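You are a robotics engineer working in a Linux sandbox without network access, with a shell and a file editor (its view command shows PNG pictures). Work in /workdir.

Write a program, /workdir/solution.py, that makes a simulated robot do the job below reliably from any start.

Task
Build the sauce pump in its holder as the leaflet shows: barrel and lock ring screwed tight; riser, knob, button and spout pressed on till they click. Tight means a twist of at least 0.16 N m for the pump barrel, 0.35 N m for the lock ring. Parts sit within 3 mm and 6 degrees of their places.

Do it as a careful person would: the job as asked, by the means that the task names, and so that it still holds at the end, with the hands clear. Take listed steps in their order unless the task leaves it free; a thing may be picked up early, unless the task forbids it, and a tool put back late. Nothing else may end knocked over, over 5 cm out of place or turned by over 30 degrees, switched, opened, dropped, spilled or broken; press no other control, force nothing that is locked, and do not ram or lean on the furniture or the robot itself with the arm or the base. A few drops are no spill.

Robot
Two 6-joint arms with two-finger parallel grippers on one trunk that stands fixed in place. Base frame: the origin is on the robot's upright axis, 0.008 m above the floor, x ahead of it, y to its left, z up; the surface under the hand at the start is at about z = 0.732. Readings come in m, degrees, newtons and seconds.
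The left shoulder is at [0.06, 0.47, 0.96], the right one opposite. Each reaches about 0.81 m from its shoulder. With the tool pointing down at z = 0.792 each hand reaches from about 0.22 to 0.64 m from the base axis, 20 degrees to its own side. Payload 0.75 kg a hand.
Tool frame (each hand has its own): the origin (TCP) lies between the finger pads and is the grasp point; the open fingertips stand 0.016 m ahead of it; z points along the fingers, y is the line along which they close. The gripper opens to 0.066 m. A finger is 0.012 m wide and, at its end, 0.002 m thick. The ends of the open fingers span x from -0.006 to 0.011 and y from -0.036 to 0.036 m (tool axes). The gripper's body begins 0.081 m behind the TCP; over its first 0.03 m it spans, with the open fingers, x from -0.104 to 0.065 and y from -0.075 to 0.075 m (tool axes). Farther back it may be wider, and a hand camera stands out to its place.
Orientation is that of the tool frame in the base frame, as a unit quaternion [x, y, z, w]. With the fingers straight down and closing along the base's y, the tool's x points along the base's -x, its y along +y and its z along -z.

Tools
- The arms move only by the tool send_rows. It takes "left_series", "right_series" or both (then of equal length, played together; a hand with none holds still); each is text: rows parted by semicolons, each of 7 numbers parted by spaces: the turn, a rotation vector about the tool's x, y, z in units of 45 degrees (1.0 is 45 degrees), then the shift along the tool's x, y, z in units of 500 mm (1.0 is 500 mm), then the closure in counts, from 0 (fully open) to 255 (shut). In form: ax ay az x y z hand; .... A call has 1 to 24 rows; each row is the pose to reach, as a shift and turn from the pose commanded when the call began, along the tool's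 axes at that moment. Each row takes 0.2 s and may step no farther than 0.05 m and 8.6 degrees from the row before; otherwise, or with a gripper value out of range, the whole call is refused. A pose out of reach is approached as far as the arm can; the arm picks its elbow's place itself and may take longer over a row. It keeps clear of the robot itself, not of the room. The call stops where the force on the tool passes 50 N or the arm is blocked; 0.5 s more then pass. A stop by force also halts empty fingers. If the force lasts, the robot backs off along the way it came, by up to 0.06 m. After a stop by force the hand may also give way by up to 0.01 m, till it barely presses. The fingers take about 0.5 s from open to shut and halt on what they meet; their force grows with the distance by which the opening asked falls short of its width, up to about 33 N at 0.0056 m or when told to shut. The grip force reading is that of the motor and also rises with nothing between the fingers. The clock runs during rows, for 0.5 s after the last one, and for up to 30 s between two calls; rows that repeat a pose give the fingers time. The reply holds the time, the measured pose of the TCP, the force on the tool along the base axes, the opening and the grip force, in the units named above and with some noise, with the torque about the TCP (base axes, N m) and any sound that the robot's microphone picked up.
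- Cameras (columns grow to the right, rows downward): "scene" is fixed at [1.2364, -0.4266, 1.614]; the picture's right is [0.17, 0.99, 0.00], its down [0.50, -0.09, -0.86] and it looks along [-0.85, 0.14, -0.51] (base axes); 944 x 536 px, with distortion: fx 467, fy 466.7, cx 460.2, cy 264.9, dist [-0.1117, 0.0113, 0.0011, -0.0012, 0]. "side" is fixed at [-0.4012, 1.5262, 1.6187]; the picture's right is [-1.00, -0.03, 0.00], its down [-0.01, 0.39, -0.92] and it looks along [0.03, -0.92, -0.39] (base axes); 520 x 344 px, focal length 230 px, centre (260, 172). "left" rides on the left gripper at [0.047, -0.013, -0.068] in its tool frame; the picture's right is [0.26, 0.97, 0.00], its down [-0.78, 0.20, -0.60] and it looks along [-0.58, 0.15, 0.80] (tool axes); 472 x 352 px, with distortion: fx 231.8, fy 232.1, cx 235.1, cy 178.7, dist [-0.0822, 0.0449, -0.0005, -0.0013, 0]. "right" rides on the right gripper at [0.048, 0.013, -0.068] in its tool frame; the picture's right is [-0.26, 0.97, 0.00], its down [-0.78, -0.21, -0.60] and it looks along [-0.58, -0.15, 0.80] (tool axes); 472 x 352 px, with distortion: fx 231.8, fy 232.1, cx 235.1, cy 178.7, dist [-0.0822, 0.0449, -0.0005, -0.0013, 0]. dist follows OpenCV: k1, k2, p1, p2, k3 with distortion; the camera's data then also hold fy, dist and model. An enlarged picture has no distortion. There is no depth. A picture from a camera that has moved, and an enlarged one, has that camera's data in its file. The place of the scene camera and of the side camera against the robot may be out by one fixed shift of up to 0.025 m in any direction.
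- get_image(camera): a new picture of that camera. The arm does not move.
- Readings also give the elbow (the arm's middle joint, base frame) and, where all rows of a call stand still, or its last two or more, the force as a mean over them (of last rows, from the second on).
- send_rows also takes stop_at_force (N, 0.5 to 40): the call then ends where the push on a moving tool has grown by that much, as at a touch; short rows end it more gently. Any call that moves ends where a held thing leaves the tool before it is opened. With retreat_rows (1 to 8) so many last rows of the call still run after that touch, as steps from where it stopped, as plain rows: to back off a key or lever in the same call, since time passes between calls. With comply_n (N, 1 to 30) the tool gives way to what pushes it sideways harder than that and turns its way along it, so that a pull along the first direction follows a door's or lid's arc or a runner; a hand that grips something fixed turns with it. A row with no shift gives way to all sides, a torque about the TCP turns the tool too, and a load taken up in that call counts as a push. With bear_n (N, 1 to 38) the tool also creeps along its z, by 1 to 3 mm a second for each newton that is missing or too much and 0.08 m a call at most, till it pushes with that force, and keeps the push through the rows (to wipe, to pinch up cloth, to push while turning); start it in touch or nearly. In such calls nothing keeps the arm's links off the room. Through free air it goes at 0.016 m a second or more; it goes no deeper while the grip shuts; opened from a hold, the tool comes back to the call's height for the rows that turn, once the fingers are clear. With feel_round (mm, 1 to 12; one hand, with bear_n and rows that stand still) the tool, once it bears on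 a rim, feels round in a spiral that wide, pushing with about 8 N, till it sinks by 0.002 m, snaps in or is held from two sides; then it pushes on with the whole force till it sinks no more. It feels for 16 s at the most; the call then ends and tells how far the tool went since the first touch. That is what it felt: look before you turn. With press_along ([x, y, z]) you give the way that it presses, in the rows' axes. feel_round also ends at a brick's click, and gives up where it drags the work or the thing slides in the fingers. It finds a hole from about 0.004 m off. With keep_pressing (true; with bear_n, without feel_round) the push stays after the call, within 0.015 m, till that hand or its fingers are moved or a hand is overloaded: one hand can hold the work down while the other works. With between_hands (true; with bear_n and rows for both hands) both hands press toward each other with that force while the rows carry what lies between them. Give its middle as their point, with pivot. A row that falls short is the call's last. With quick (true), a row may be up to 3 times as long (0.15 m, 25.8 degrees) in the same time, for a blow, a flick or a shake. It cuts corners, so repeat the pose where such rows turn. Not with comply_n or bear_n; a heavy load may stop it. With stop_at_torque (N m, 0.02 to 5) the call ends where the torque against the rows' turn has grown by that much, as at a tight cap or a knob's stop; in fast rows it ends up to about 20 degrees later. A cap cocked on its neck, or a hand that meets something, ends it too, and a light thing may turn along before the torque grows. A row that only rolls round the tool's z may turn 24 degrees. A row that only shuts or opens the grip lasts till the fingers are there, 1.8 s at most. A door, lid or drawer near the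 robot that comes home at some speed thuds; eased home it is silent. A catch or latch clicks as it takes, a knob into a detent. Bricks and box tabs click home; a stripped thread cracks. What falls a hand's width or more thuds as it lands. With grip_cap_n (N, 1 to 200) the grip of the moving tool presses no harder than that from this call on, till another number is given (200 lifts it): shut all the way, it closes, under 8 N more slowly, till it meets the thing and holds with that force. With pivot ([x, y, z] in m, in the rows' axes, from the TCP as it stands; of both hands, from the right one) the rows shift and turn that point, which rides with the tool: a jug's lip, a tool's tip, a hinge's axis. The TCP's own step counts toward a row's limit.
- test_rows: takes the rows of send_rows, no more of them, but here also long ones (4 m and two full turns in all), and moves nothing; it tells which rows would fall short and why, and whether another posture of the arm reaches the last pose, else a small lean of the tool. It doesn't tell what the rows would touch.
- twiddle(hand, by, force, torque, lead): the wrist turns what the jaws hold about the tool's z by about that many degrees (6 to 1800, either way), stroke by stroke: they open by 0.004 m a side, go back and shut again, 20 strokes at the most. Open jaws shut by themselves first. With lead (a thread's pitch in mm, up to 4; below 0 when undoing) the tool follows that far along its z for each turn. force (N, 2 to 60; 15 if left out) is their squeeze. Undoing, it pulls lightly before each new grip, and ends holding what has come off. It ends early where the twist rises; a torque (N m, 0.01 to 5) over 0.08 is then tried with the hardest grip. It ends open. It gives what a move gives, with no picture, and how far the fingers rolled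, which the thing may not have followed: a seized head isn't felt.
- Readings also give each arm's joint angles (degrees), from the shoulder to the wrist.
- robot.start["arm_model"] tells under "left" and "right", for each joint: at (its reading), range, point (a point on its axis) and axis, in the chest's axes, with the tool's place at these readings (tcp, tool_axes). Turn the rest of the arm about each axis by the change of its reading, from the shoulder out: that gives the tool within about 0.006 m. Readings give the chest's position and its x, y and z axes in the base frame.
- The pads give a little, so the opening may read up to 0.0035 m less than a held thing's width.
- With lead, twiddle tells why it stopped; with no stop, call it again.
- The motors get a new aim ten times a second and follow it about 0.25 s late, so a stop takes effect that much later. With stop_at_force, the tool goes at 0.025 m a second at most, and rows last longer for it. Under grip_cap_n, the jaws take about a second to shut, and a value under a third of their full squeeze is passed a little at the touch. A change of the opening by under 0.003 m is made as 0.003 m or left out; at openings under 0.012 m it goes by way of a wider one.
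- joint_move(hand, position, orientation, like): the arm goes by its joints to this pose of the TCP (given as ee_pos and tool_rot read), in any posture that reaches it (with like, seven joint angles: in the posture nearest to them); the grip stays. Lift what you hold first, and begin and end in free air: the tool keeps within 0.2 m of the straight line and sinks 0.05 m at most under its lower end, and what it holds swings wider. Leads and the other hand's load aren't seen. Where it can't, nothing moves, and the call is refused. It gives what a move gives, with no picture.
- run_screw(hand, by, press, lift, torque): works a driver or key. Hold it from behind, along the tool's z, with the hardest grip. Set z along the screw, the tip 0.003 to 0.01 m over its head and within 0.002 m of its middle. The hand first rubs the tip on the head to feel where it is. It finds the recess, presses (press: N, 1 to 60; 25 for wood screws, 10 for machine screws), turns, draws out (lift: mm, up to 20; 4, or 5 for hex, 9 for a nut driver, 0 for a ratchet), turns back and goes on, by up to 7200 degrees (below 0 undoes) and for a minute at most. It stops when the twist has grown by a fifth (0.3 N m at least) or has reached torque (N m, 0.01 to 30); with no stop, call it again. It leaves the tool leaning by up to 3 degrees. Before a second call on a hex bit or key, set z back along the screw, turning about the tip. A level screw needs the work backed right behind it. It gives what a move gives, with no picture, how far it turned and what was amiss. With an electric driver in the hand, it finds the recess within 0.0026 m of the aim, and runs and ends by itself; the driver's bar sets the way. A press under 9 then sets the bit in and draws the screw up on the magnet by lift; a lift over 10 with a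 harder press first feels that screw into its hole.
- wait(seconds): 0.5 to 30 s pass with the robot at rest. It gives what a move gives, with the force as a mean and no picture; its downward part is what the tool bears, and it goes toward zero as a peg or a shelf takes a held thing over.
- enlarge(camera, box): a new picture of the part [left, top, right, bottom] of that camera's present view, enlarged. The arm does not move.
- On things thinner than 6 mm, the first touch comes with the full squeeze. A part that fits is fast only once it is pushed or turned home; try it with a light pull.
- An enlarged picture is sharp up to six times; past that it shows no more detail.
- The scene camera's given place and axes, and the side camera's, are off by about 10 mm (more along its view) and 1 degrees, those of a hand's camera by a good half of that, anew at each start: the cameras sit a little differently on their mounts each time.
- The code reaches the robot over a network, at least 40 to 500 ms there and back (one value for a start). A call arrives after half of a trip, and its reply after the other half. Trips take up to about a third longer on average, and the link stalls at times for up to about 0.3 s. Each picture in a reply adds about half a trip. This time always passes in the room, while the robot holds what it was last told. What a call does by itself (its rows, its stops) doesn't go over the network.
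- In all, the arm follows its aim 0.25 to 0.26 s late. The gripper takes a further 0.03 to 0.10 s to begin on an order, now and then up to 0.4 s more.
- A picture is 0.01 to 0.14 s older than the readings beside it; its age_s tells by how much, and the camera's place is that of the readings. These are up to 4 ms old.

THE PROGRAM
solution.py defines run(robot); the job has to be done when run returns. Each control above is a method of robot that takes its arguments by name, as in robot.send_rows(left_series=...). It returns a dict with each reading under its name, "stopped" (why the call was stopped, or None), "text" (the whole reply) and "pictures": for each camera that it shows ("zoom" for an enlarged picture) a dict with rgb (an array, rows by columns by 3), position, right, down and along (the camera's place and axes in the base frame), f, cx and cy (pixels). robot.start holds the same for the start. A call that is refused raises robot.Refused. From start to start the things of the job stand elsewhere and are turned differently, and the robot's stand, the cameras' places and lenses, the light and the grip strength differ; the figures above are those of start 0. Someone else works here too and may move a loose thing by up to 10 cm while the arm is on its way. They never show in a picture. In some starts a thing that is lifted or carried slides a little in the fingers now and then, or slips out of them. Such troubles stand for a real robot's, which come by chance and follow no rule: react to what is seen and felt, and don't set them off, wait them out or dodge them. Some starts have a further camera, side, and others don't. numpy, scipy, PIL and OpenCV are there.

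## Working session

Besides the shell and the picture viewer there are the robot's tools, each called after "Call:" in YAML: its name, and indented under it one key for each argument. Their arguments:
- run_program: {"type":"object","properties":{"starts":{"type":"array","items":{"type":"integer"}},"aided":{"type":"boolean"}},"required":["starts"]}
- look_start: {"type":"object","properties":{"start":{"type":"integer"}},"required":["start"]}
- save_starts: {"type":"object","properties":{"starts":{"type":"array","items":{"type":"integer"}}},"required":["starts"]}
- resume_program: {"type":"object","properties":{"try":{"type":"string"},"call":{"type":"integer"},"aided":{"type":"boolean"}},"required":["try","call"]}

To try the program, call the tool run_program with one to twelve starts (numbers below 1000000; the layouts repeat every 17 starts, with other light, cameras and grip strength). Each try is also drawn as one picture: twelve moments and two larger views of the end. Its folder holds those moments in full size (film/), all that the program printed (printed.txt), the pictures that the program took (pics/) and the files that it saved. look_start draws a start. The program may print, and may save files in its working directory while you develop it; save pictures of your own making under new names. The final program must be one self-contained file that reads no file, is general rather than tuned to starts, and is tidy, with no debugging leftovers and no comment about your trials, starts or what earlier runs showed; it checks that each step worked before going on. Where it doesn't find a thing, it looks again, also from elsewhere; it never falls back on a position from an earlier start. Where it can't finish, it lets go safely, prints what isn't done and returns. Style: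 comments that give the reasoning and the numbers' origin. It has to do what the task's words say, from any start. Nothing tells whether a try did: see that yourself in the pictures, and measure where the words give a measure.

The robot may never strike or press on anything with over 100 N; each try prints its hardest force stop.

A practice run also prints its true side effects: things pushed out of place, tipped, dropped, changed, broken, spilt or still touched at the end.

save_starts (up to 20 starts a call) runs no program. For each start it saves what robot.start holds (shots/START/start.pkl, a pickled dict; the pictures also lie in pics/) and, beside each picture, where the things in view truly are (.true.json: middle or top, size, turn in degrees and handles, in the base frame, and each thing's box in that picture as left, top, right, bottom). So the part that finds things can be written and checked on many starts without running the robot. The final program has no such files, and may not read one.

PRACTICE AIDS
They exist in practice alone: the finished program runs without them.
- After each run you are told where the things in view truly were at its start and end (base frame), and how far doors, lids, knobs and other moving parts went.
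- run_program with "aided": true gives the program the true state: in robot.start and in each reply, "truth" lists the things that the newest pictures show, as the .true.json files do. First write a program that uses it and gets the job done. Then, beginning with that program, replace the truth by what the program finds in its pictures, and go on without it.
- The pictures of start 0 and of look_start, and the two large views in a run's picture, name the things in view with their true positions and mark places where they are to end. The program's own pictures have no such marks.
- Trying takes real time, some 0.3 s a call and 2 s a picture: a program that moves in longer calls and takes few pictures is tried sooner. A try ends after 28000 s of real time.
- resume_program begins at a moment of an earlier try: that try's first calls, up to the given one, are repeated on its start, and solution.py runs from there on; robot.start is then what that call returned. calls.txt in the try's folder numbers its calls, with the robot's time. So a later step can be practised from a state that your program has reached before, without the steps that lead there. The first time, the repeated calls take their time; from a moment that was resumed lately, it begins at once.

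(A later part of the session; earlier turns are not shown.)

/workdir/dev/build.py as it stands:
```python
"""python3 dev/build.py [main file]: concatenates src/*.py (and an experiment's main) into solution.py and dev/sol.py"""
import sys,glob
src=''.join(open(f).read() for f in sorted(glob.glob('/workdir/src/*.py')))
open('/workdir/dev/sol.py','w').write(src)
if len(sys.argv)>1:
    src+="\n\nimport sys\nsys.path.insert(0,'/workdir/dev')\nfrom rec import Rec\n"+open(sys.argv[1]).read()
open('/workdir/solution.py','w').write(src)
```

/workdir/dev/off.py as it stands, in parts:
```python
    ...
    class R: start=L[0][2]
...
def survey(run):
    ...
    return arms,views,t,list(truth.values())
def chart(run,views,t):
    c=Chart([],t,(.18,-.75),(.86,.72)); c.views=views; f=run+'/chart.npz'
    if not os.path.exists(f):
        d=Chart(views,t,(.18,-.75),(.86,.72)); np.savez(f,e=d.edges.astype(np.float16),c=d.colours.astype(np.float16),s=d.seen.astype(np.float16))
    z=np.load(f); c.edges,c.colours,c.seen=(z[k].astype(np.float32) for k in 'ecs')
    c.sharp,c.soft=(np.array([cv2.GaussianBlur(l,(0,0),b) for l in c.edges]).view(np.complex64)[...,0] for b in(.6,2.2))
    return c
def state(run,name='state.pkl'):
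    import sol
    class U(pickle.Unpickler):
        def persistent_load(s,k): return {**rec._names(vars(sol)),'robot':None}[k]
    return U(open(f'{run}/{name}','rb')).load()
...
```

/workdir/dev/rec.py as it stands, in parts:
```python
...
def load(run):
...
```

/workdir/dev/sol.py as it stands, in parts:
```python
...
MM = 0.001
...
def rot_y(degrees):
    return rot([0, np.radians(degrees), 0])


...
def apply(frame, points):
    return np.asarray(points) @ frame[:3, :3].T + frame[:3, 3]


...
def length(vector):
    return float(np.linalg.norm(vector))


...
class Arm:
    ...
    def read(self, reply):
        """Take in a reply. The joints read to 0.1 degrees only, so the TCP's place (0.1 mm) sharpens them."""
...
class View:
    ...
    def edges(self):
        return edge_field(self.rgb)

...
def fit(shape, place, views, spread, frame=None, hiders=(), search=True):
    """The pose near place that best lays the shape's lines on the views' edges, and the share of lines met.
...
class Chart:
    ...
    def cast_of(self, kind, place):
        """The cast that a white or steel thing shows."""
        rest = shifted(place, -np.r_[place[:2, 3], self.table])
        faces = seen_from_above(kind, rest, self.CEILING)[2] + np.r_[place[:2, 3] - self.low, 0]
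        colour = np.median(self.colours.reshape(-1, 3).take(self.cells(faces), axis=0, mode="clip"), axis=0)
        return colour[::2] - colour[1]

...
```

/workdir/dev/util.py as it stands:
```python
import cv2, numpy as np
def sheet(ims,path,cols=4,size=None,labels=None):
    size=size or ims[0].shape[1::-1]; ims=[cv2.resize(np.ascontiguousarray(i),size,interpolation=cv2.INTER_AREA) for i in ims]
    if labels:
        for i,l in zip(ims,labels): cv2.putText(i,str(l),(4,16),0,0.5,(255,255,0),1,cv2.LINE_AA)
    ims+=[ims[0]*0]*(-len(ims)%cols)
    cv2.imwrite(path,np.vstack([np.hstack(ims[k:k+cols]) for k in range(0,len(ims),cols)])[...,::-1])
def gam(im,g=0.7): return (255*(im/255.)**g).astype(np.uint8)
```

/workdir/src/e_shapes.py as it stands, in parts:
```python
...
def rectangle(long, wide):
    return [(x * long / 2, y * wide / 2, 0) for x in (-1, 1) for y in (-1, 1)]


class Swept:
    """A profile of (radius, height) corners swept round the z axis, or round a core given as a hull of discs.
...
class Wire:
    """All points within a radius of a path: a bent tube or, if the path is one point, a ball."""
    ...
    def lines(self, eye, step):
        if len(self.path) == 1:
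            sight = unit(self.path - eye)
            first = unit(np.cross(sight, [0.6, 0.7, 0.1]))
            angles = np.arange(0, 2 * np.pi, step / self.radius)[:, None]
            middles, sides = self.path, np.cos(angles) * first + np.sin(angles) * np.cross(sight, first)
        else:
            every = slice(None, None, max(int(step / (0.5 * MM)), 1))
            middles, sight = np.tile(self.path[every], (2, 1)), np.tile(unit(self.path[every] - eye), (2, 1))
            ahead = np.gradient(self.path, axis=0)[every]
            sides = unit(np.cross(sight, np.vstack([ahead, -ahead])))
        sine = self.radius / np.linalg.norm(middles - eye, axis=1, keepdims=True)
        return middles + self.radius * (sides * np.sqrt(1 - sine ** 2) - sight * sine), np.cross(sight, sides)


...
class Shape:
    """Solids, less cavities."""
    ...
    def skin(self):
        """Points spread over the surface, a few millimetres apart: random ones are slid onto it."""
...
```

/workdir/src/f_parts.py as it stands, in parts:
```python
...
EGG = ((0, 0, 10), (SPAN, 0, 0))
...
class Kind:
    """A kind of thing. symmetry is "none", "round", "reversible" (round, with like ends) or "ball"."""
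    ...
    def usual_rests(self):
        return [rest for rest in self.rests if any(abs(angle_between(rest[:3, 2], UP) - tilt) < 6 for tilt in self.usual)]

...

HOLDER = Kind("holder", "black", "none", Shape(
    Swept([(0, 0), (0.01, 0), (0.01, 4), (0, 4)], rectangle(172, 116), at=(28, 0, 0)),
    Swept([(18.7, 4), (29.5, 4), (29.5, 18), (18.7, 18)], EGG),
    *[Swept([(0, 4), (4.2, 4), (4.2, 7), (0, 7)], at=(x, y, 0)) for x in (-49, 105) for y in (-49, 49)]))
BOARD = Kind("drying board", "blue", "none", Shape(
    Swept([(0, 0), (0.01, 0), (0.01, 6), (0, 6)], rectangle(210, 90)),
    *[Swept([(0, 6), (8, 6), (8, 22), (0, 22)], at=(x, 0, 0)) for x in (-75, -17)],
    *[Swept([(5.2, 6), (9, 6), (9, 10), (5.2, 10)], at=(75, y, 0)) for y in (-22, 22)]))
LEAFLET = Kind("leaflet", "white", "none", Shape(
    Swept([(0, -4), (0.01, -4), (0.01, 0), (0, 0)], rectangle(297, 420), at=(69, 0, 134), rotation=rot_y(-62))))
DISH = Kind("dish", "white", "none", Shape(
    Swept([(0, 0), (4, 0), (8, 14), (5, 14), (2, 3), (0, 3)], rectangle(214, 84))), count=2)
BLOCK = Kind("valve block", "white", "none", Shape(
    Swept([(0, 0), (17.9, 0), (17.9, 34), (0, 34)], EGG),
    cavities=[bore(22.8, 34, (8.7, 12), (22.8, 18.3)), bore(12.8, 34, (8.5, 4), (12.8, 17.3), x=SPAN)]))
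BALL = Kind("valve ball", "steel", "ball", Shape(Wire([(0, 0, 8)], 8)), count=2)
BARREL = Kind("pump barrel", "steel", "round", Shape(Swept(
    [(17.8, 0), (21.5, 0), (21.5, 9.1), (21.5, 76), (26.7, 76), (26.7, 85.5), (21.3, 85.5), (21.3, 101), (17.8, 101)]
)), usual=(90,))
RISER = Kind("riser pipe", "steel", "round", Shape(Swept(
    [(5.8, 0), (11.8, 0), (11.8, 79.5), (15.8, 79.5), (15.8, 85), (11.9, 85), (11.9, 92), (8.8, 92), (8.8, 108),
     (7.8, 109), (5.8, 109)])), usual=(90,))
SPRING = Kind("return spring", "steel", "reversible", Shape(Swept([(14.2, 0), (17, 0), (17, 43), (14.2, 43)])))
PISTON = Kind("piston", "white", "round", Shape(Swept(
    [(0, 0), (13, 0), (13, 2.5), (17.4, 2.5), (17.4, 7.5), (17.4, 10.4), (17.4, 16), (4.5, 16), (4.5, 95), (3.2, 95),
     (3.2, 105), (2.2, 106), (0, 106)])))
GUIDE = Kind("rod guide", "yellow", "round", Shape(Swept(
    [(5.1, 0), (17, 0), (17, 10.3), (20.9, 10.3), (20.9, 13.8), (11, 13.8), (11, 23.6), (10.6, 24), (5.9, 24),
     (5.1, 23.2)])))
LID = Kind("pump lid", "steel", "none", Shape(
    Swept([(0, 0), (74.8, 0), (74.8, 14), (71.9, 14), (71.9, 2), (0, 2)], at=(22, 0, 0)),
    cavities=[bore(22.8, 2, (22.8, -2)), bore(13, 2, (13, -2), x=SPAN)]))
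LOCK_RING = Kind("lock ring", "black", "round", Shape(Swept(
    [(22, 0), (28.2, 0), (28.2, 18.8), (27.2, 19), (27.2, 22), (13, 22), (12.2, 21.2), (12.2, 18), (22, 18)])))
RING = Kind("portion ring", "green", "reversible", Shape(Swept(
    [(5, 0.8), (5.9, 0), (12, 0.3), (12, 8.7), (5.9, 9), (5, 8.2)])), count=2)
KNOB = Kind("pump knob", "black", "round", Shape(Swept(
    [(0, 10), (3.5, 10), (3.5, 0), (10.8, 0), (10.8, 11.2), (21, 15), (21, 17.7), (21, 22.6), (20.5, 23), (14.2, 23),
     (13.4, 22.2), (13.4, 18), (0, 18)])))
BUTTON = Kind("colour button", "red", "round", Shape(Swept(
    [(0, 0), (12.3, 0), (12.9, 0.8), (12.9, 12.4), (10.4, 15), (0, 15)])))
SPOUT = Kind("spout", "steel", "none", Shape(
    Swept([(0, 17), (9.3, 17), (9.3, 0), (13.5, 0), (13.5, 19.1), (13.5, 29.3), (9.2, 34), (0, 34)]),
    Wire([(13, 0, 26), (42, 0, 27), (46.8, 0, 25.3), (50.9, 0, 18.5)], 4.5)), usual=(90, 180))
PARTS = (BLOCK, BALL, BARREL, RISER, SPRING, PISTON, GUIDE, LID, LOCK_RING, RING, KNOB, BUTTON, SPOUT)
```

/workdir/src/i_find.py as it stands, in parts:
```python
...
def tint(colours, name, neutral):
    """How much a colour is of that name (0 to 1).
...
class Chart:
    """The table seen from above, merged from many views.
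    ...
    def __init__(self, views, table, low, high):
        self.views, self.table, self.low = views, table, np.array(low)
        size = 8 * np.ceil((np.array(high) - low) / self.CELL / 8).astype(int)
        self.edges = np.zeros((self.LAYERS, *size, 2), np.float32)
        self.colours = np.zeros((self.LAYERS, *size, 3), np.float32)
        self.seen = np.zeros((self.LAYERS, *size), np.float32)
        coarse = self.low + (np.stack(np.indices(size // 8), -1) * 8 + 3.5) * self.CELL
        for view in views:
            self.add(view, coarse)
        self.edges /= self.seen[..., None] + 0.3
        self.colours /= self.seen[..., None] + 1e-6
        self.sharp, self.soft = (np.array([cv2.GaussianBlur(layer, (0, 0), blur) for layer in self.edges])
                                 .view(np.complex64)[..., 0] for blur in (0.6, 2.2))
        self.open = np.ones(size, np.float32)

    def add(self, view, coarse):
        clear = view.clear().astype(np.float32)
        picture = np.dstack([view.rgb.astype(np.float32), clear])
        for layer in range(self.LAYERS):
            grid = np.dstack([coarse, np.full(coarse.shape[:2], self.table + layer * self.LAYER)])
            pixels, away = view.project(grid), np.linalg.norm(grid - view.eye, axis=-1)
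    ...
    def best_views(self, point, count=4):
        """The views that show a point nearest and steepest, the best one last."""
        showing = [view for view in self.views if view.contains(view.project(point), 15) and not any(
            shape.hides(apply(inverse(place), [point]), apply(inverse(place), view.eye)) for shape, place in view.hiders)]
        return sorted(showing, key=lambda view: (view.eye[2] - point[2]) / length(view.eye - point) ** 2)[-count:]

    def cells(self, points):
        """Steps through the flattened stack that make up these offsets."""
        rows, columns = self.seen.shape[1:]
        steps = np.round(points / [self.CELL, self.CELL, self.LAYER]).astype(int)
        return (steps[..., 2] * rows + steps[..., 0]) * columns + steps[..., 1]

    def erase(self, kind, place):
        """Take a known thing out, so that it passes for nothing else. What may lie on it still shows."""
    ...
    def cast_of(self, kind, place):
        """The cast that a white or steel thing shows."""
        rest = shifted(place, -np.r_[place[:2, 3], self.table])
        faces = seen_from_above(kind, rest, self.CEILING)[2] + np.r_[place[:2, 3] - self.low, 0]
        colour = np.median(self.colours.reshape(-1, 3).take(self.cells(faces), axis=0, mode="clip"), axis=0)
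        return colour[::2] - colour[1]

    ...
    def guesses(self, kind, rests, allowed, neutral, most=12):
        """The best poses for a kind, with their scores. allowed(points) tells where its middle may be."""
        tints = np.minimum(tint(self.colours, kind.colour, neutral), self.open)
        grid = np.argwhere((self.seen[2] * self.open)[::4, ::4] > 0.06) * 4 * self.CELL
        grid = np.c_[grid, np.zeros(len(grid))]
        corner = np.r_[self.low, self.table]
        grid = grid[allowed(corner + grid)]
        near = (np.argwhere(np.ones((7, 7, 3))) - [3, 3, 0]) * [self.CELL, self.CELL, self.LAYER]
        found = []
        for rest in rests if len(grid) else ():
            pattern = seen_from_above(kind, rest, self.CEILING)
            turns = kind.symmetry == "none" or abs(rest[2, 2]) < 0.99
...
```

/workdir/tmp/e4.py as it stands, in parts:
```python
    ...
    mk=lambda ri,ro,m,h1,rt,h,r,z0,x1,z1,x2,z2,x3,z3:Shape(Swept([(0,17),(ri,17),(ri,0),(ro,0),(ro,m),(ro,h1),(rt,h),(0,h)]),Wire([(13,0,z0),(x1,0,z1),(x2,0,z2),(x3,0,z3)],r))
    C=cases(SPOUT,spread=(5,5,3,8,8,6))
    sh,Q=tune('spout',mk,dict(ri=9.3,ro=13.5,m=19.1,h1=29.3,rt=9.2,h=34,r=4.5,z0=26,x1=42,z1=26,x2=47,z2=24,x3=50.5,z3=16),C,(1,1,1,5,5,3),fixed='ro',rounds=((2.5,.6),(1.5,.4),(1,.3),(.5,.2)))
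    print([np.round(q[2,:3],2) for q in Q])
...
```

View /workdir/tmp/a.png

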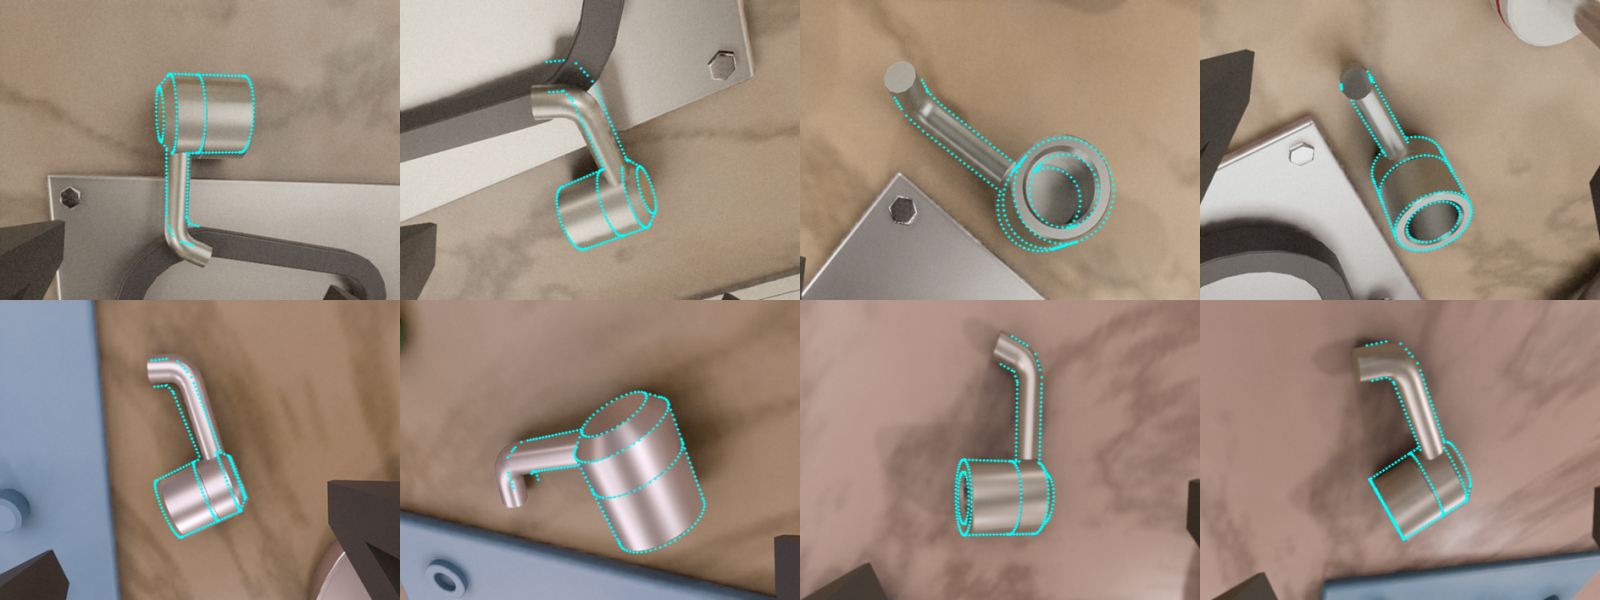

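```bash
cd /workdir && python3 - <<'EOF'
s=open('src/f_parts.py').read()
a=s.index('HOLDER = Kind'); b=s.index('LEAFLET = Kind')
s=s[:a]+'''HOLDER = Kind("holder", "black", "none", Shape(
    Swept([(0, 0), (0.01, 0), (0.01, 5), (0, 5)], rectangle(177, 118.5), at=(27.7, 0, 0)),
    Swept([(18.8, 5), (29.3, 5), (29.3, 18), (18.8, 18)], EGG),
    *[Swept([(0, 5), (4, 5), (4, 7.5), (0, 7.5)], at=(x, y, 0)) for x in (-53.5, 109) for y in (-51, 51)]))
BOARD = Kind("drying board", "blue", "none", Shape(
    Swept([(0, 0), (0.01, 0), (0.01, 8), (0, 8)], rectangle(208, 88)),
    *[Swept([(0, 8), (7.7, 8), (7.7, 22), (0, 22)], at=(x, 0, 0)) for x in (-75, -15)],
    *[Swept([(5.2, 8), (8.6, 8), (8.6, 13), (5.2, 13)], at=(75, y, 0)) for y in (-22, 22)]))
'''+s[b:]
a=s.index('RISER = Kind'); b=s.index('SPRING = Kind')
s=s[:a]+'''RISER = Kind("riser pipe", "steel", "round", Shape(Swept(
    [(8.7, 0), (11.9, 0), (11.9, 79.2), (15.8, 79.2), (15.8, 85), (11.9, 85), (11.9, 92), (8.9, 92), (8.9, 108),
     (7.7, 109), (5.9, 109), (5.9, 82), (8.7, 82)])), usual=(90,))
'''+s[b:]
a=s.index('SPOUT = Kind'); b=s.index('PARTS = ')
s=s[:a]+'''SPOUT = Kind("spout", "steel", "none", Shape(
    Swept([(0, 17), (9.3, 17), (9.3, 0), (13.5, 0), (13.5, 18.8), (13.5, 29.2), (9.2, 33.6), (0, 33.6)]),
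    Wire([(13, 0, 26), (42, 0, 26), (46, 0, 24.8), (48.6, 0, 21.6)], 4.5),
    Swept([(0, 0), (4.5, 0), (4.5, 6), (0, 6)], at=(51.2, 0, 16.2), rotation=rot_y(-25))), usual=(90, 180))
'''+s[b:]
open('src/f_parts.py','w').write(s)
s=open('src/e_shapes.py').read()
s=s.replace("every = slice(None, None, max(int(step / (0.5 * MM)), 1))","# A thin tube gets more points than its length is worth, as it tells most about the turn of its part.\n            every = slice(None, None, max(int(step / (1.2 * MM)), 1))")
open('src/e_shapes.py','w').write(s)
s=open('src/i_find.py').read()
s=s.replace('''        self.edges /= self.seen[..., None] + 0.3
        self.colours /= self.seen[..., None] + 1e-6
        self.sharp, self.soft = (np.array([cv2.GaussianBlur(layer, (0, 0), blur) for layer in self.edges])
                                 .view(np.complex64)[..., 0] for blur in (0.6, 2.2))
        self.open = np.ones(size, np.float32)
''','''        self.edges /= self.seen[..., None] + 0.3
        self.colours /= self.seen[..., None] + 1e-6
        self.colours = self.colours.astype(np.float16)
        self.sharp = self.edges.view(np.complex64)[..., 0]
        self.soft = np.empty_like(self.sharp)
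        for layer, soft in zip(self.edges, self.soft):
            soft[:] = cv2.GaussianBlur(layer, (0, 0), 2.2).view(np.complex64)[..., 0]
            layer[:] = cv2.GaussianBlur(layer, (0, 0), 0.6)
        self.open = (self.seen[2] > 0.1).astype(np.float32)
        del self.seen
''')
s=s.replace("rows, columns = self.seen.shape[1:]","rows, columns = self.open.shape")
s=s.replace("tints = np.minimum(tint(self.colours, kind.colour, neutral), self.open)","tints = np.array([np.minimum(tint(layer.astype(np.float32), kind.colour, neutral), self.open)\n                          for layer in self.colours], np.float32)")
s=s.replace("np.argwhere((self.seen[2] * self.open)[::4, ::4] > 0.06)","np.argwhere(self.open[::4, ::4])")
s=s.replace("        return colour[::2] - colour[1]","        return (colour[::2] - colour[1]).astype(np.float32)")
open('src/i_find.py','w').write(s)
s=open('dev/off.py').read()
a=s.index('def chart('); b=s.index('def state(')
s=s[:a]+'''def chart(run,views,t):
    f=run+'/chart.pkl'
    if not os.path.exists(f):
        d=Chart(views,t,(.18,-.75),(.86,.72)); d.views=None; del d.edges; pickle.dump(d,open(f,'wb'))
    c=pickle.load(open(f,'rb')); c.views=views; return c
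'''+s[b:]
open('dev/off.py','w').write(s)
EOF
rm -f runs/*/chart.npz; df -h /workdir | tail -1; python3 dev/build.py; sed -i 's/mk=lambda ri,ro,m,h1,rt,h,r,z0.*/mk=lambda r,z0,x1,z1,x2,z2,x3,z3,x4,z4,a:Shape(SPOUT.shape.solids[0],Wire([(13,0,z0),(x1,0,z1),(x2,0,z2),(x3,0,z3)],r),Swept([(0,0),(r,0),(r,6),(0,6)],at=(x4,0,z4),rotation=rot_y(-a*5)))/; s/dict(ri=9.3,ro=13.5.*z3=16)/dict(r=4.5,z0=26,x1=42,z1=26,x2=46,z2=24.8,x3=48.6,z3=21.6,x4=51.2,z4=16.2,a=5)/; s/spread=(5,5,3,8,8,6))/spread=(3,3,2,9,9,4))/; s/rounds=((2.5,.6),(1.5,.4),(1,.3),(.5,.2))/rounds=((1.5,.4),(1,.3),(.5,.2))/' tmp/e4.py
cat > tmp/e5.py <<'EOF'
import sys; sys.path.insert(0,'/workdir/dev')
from off import *
for s in map(int,sys.argv[1:]):
    run=f'/workdir/runs/014_start{s}'; S=state(run); b=S['b']; c=chart(run,S['views'],b.table); t0=time.time(); out=f'{s}:'; sup=[]
    for th,ok in S['sites']:
        k=th.kind
        if not ok: continue
        if hasattr(th,'told'):
            near=min(sup,key=lambda u:np.linalg.norm(u.skin-th.middle,axis=1).min()); on=np.linalg.norm(near.skin-th.middle,axis=1).min()<.03
            tree=cKDTree(near.skin[:,:2]); al=(lambda p:tree.query(p[:,:2])[0]<.01) if on else (lambda p:np.ones(len(p),bool))
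            g=c.guesses(k,k.usual_rests(),al,S['neutral'],16); R=[]
            for i,(sc,P) in enumerate(g):
                m=apply(P,k.shape.middle); vs=near.views if on and near.views else c.best_views(m)
                Q,sh=fit(k.shape,P,vs,(4,4,4,6,6,6),hiders=[(near.shape,near.place)]); R.append((sh,i,sc,length((apply(Q,k.shape.middle)-th.middle)[:2])<.012,m))
            R.sort(key=lambda r:-r[0]); out+=f"\n  {k.name} on {near.kind.name if on else 'table'} "+' '.join(f"{sh*100:.0f}(#{i},{sc*100:.0f}){'*' if o else ''}" for sh,i,sc,o,m in R[:5])
            if not on: out+=str([np.round(r[4][:2],2).tolist() for r in R[:6]])
            continue
        if th.views and k is not SPOUT and k is not RISER and k is not BARREL: th.place=fit(k.shape,th.place,th.views,(3,3,2,1,1,2))[0]
        c.erase(k,th.place)
        if k in(HOLDER,BOARD,RING): sup.append(th)
    print(out,f'{time.time()-t0:.0f}s',flush=True)
EOF
export OMP_NUM_THREADS=1; python3 tmp/e4.py s & python3 tmp/e5.py 22 25 26 29 31; wait
```

```text
/dev/vda        252G  3.0G   79G   4% /
22:
  valve ball on holder 53(#1,10)* 29(#15,6) 26(#0,10) 23(#14,6) 23(#8,6)
  valve ball on drying board 52(#14,6)* 51(#0,18)* 45(#4,8) 42(#13,6) 37(#2,8) 2s
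25:
  valve ball on portion ring 46(#4,3)* 44(#0,6)* 43(#1,5)* 42(#3,4)* 41(#2,4)*
  valve ball on holder 50(#0,9)* 32(#14,6) 20(#7,6) 19(#5,7) 18(#10,6) 2s
spout r=4.5 z0=25.6 x1=42.1 z1=26.4 x2=46.2 z2=24.9 x3=48.6 z3=20.7 x4=51.2 z4=16.2 a=5.0 | [0.31, 0.44, 0.39, 0.26, 0.38, 0.39]
[array([-0.22,  0.98, -0.01]), array([-0.02,  0.  , -1.  ]), array([-0.17,  0.98,  0.07]), array([-0.13,  0.99, -0.03]), array([-0.01,  1.  ,  0.01]), array([-0.27,  0.96,  0.04])]
26:
  riser pipe on holder 42(#1,10)* 21(#0,11) 20(#13,8) 20(#3,8) 19(#11,8)
  valve ball on drying board 45(#3,8) 34(#2,8)* 30(#1,9)* 29(#8,6) 27(#13,6) 3s
29:
  valve ball on table 31(#2,16) 30(#0,24) 24(#1,16) 21(#15,11) 19(#7,12)[[0.31, -0.74], [0.31, -0.74], [0.22, -0.43], [0.19, -0.31], [0.25, -0.11], [0.36, -0.74]]
  valve ball on table 31(#2,16) 30(#0,24) 24(#1,16) 21(#15,11) 19(#7,12)[[0.31, -0.74], [0.31, -0.74], [0.22, -0.43], [0.19, -0.31], [0.25, -0.11], [0.36, -0.74]] 2s
31:
  spout on holder 41(#2,7)* 30(#5,7) 23(#0,8) 23(#14,7) 22(#1,8)
  valve ball on drying board 51(#12,6) 42(#0,16)* 35(#1,9)* 31(#6,7) 20(#8,6) 4s
```

View /workdir/tmp/a.png

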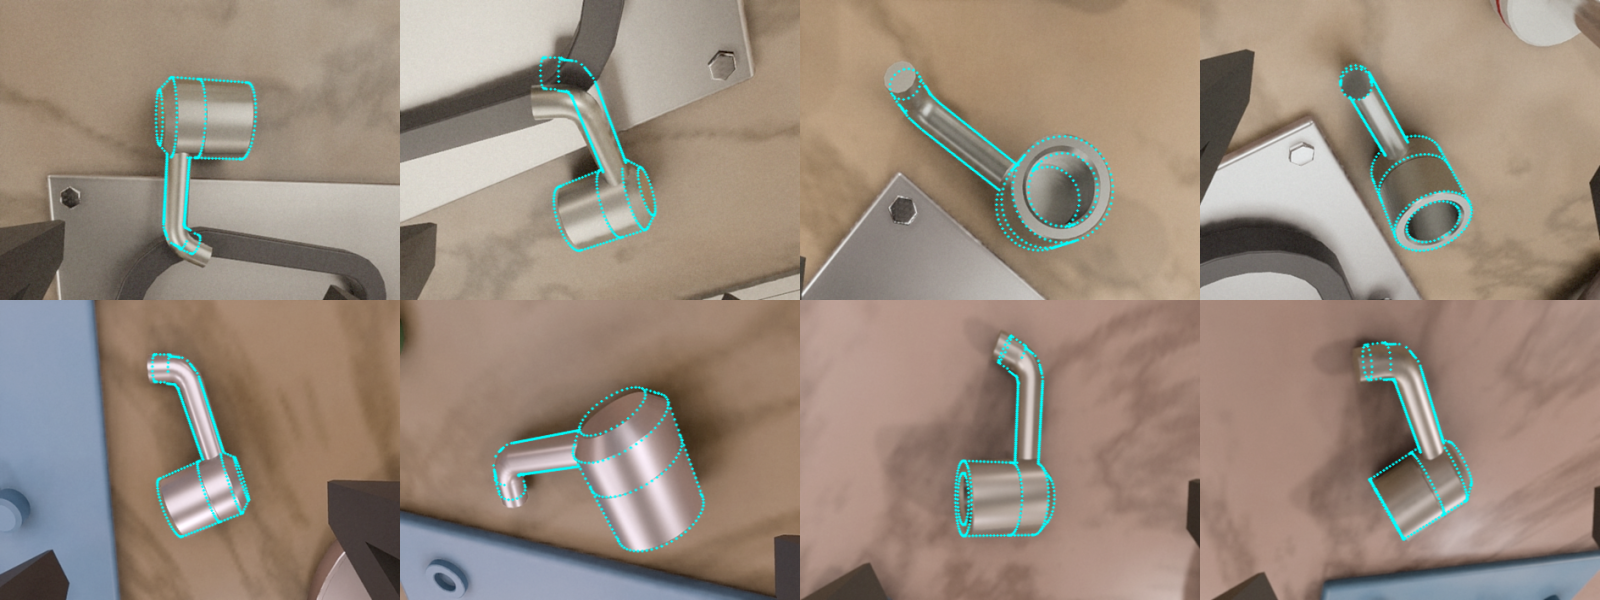

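```bash
cd /workdir && sed -i 's/Wire(\[(13, 0, 26), (42, 0, 26), (46, 0, 24.8), (48.6, 0, 21.6)\], 4.5)/Wire([(13, 0, 25.8), (42, 0, 26.2), (46.2, 0, 24.8), (48.7, 0, 20.8)], 4.5)/; s/at=(51.2, 0, 16.2), rotation=rot_y(-25)/at=(51.9, 0, 14), rotation=rot_y(-25)/; s/Swept(\[(0, 0), (4.5, 0), (4.5, 6), (0, 6)\]/Swept([(0, 0), (4.5, 0), (4.5, 7), (0, 7)]/' src/f_parts.py && python3 dev/build.py && cat > tmp/d8.py <<'EOF'
import sys; sys.path.insert(0,'/workdir/dev')
from off import *
from scipy.ndimage import maximum_filter
def disc(r0,r1):
    y,x=np.mgrid[-14:15,-14:15]*1.5; k=((np.hypot(x,y)>=r0)&(np.hypot(x,y)<=r1)).astype(np.float32); return k/k.sum()
for s in map(int,sys.argv[1:]):
    run=glob.glob(f'/workdir/runs/01[13]_start{s}')[0]; arms,views,t,truth=survey(run); c=chart(run,views,t); G=pickle.load(open(run+'/guess.pkl','rb'))
    n=c.cast_of(LID,G[LID.name][0][0][1])
    for k in(LID,HOLDER,BOARD,LEAFLET,DISH,BLOCK,GUIDE,BUTTON,RING,LOCK_RING,KNOB,PISTON,BARREL,RISER,SPOUT,SPRING):
        g,right=G[k.name]
        for i in right[:k.count]: c.erase(k,g[i][1])
    T=[np.array(x['centre']) for x in truth if 'valve ball' in x['name'] and x['centre'][2]-t<.011]
    col=c.colours[2].astype(np.float32); out=f'{s}:'
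    g=c.guesses(BALL,BALL.usual_rests(),lambda p:np.ones(len(p),bool),n,30)
    out+=' A'+str([next((i for i,(sc,P) in enumerate(g) if length(P[:2,3]-x[:2])<.012),99) for x in T])
    col3=c.colours[3].astype(np.float32)
    D=np.linalg.norm(col-cv2.GaussianBlur(col,(0,0),2.5),axis=-1)
    S=tint(col,'steel',n)
    E=np.abs(c.sharp[2])
    f=lambda X,a=1.5:cv2.filter2D(X,-1,disc(0,8))-a*cv2.filter2D(X,-1,disc(12,18))
    for name,X in(('D',f(D)),('DS',f(D)*cv2.filter2D(S,-1,disc(0,7))),('D2',f(D,2)*cv2.filter2D(S,-1,disc(0,7))),('S',f(S,1))):
        X=X*cv2.erode((c.open>.9).astype(np.uint8),np.ones((3,3))); pk=np.argwhere((X==maximum_filter(X,11))&(X>0)); pk=pk[np.argsort(-X[tuple(pk.T)])][:60]
        r=[next((i for i,p in enumerate(pk) if length(p*c.CELL+c.low-x[:2])<.012),99) for x in T]
        out+=f' {name}{r}'
        if name=='D2': out+=str((X[tuple(pk.T)][:4]*1000).round().astype(int))
    print(out,flush=True)
EOF
export OMP_NUM_THREADS=1; (python3 tmp/d8.py 17 18 19 20 21 23 24 > tmp/o1 & python3 tmp/d8.py 26 27 28 29 30 31 32 33 > tmp/o2; wait; cat tmp/o1 tmp/o2)
```

```text
17: A[1, 0] D[3, 2] DS[3, 2] D2[3, 2][213 210 164 157] S[0, 2]
18: A[10, 11] D[8, 18] DS[8, 12] D2[4, 9][291 249 146  97] S[14, 11]
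19: A[2, 0] D[4, 7] DS[1, 3] D2[0, 2][134 128 106  62] S[2, 0]
20: A[1, 0] D[18, 14] DS[7, 4] D2[1, 0][113  99  67  61] S[4, 3]
21: A[3, 2] D[7, 11] DS[0, 2] D2[0, 1][113  98  91  42] S[4, 8]
23: A[1, 0] D[8, 13] DS[7, 10] D2[0, 2][103  84  81  73] S[4, 5]
24: A[1, 0] D[4, 5] DS[1, 0] D2[1, 0][143 140  78  77] S[11, 4]
26: A[1] D[27] DS[10] D2[2][75 70 70 65] S[3]
27: A[0] D[2] DS[1] D2[0][185 136  86  74] S[1]
28: A[8, 9] D[12, 11] DS[1, 0] D2[1, 0][87 74 49 47] S[12, 0]
29: A[26, 15] D[0, 1] DS[0, 1] D2[0, 1][117 104  64  54] S[11, 14]
30: A[0, 1] D[1, 0] DS[1, 0] D2[1, 0][135 124  40  38] S[7, 1]
31: A[0] D[16] DS[2] D2[0][93 70 56 53] S[0]
32: A[0, 1] D[3, 7] DS[1, 4] D2[0, 2][175 162 136  67] S[1, 0]
33: A[7, 1] D[10, 8] DS[17, 8] D2[7, 4][357 212 188 142] S[16, 10]
```

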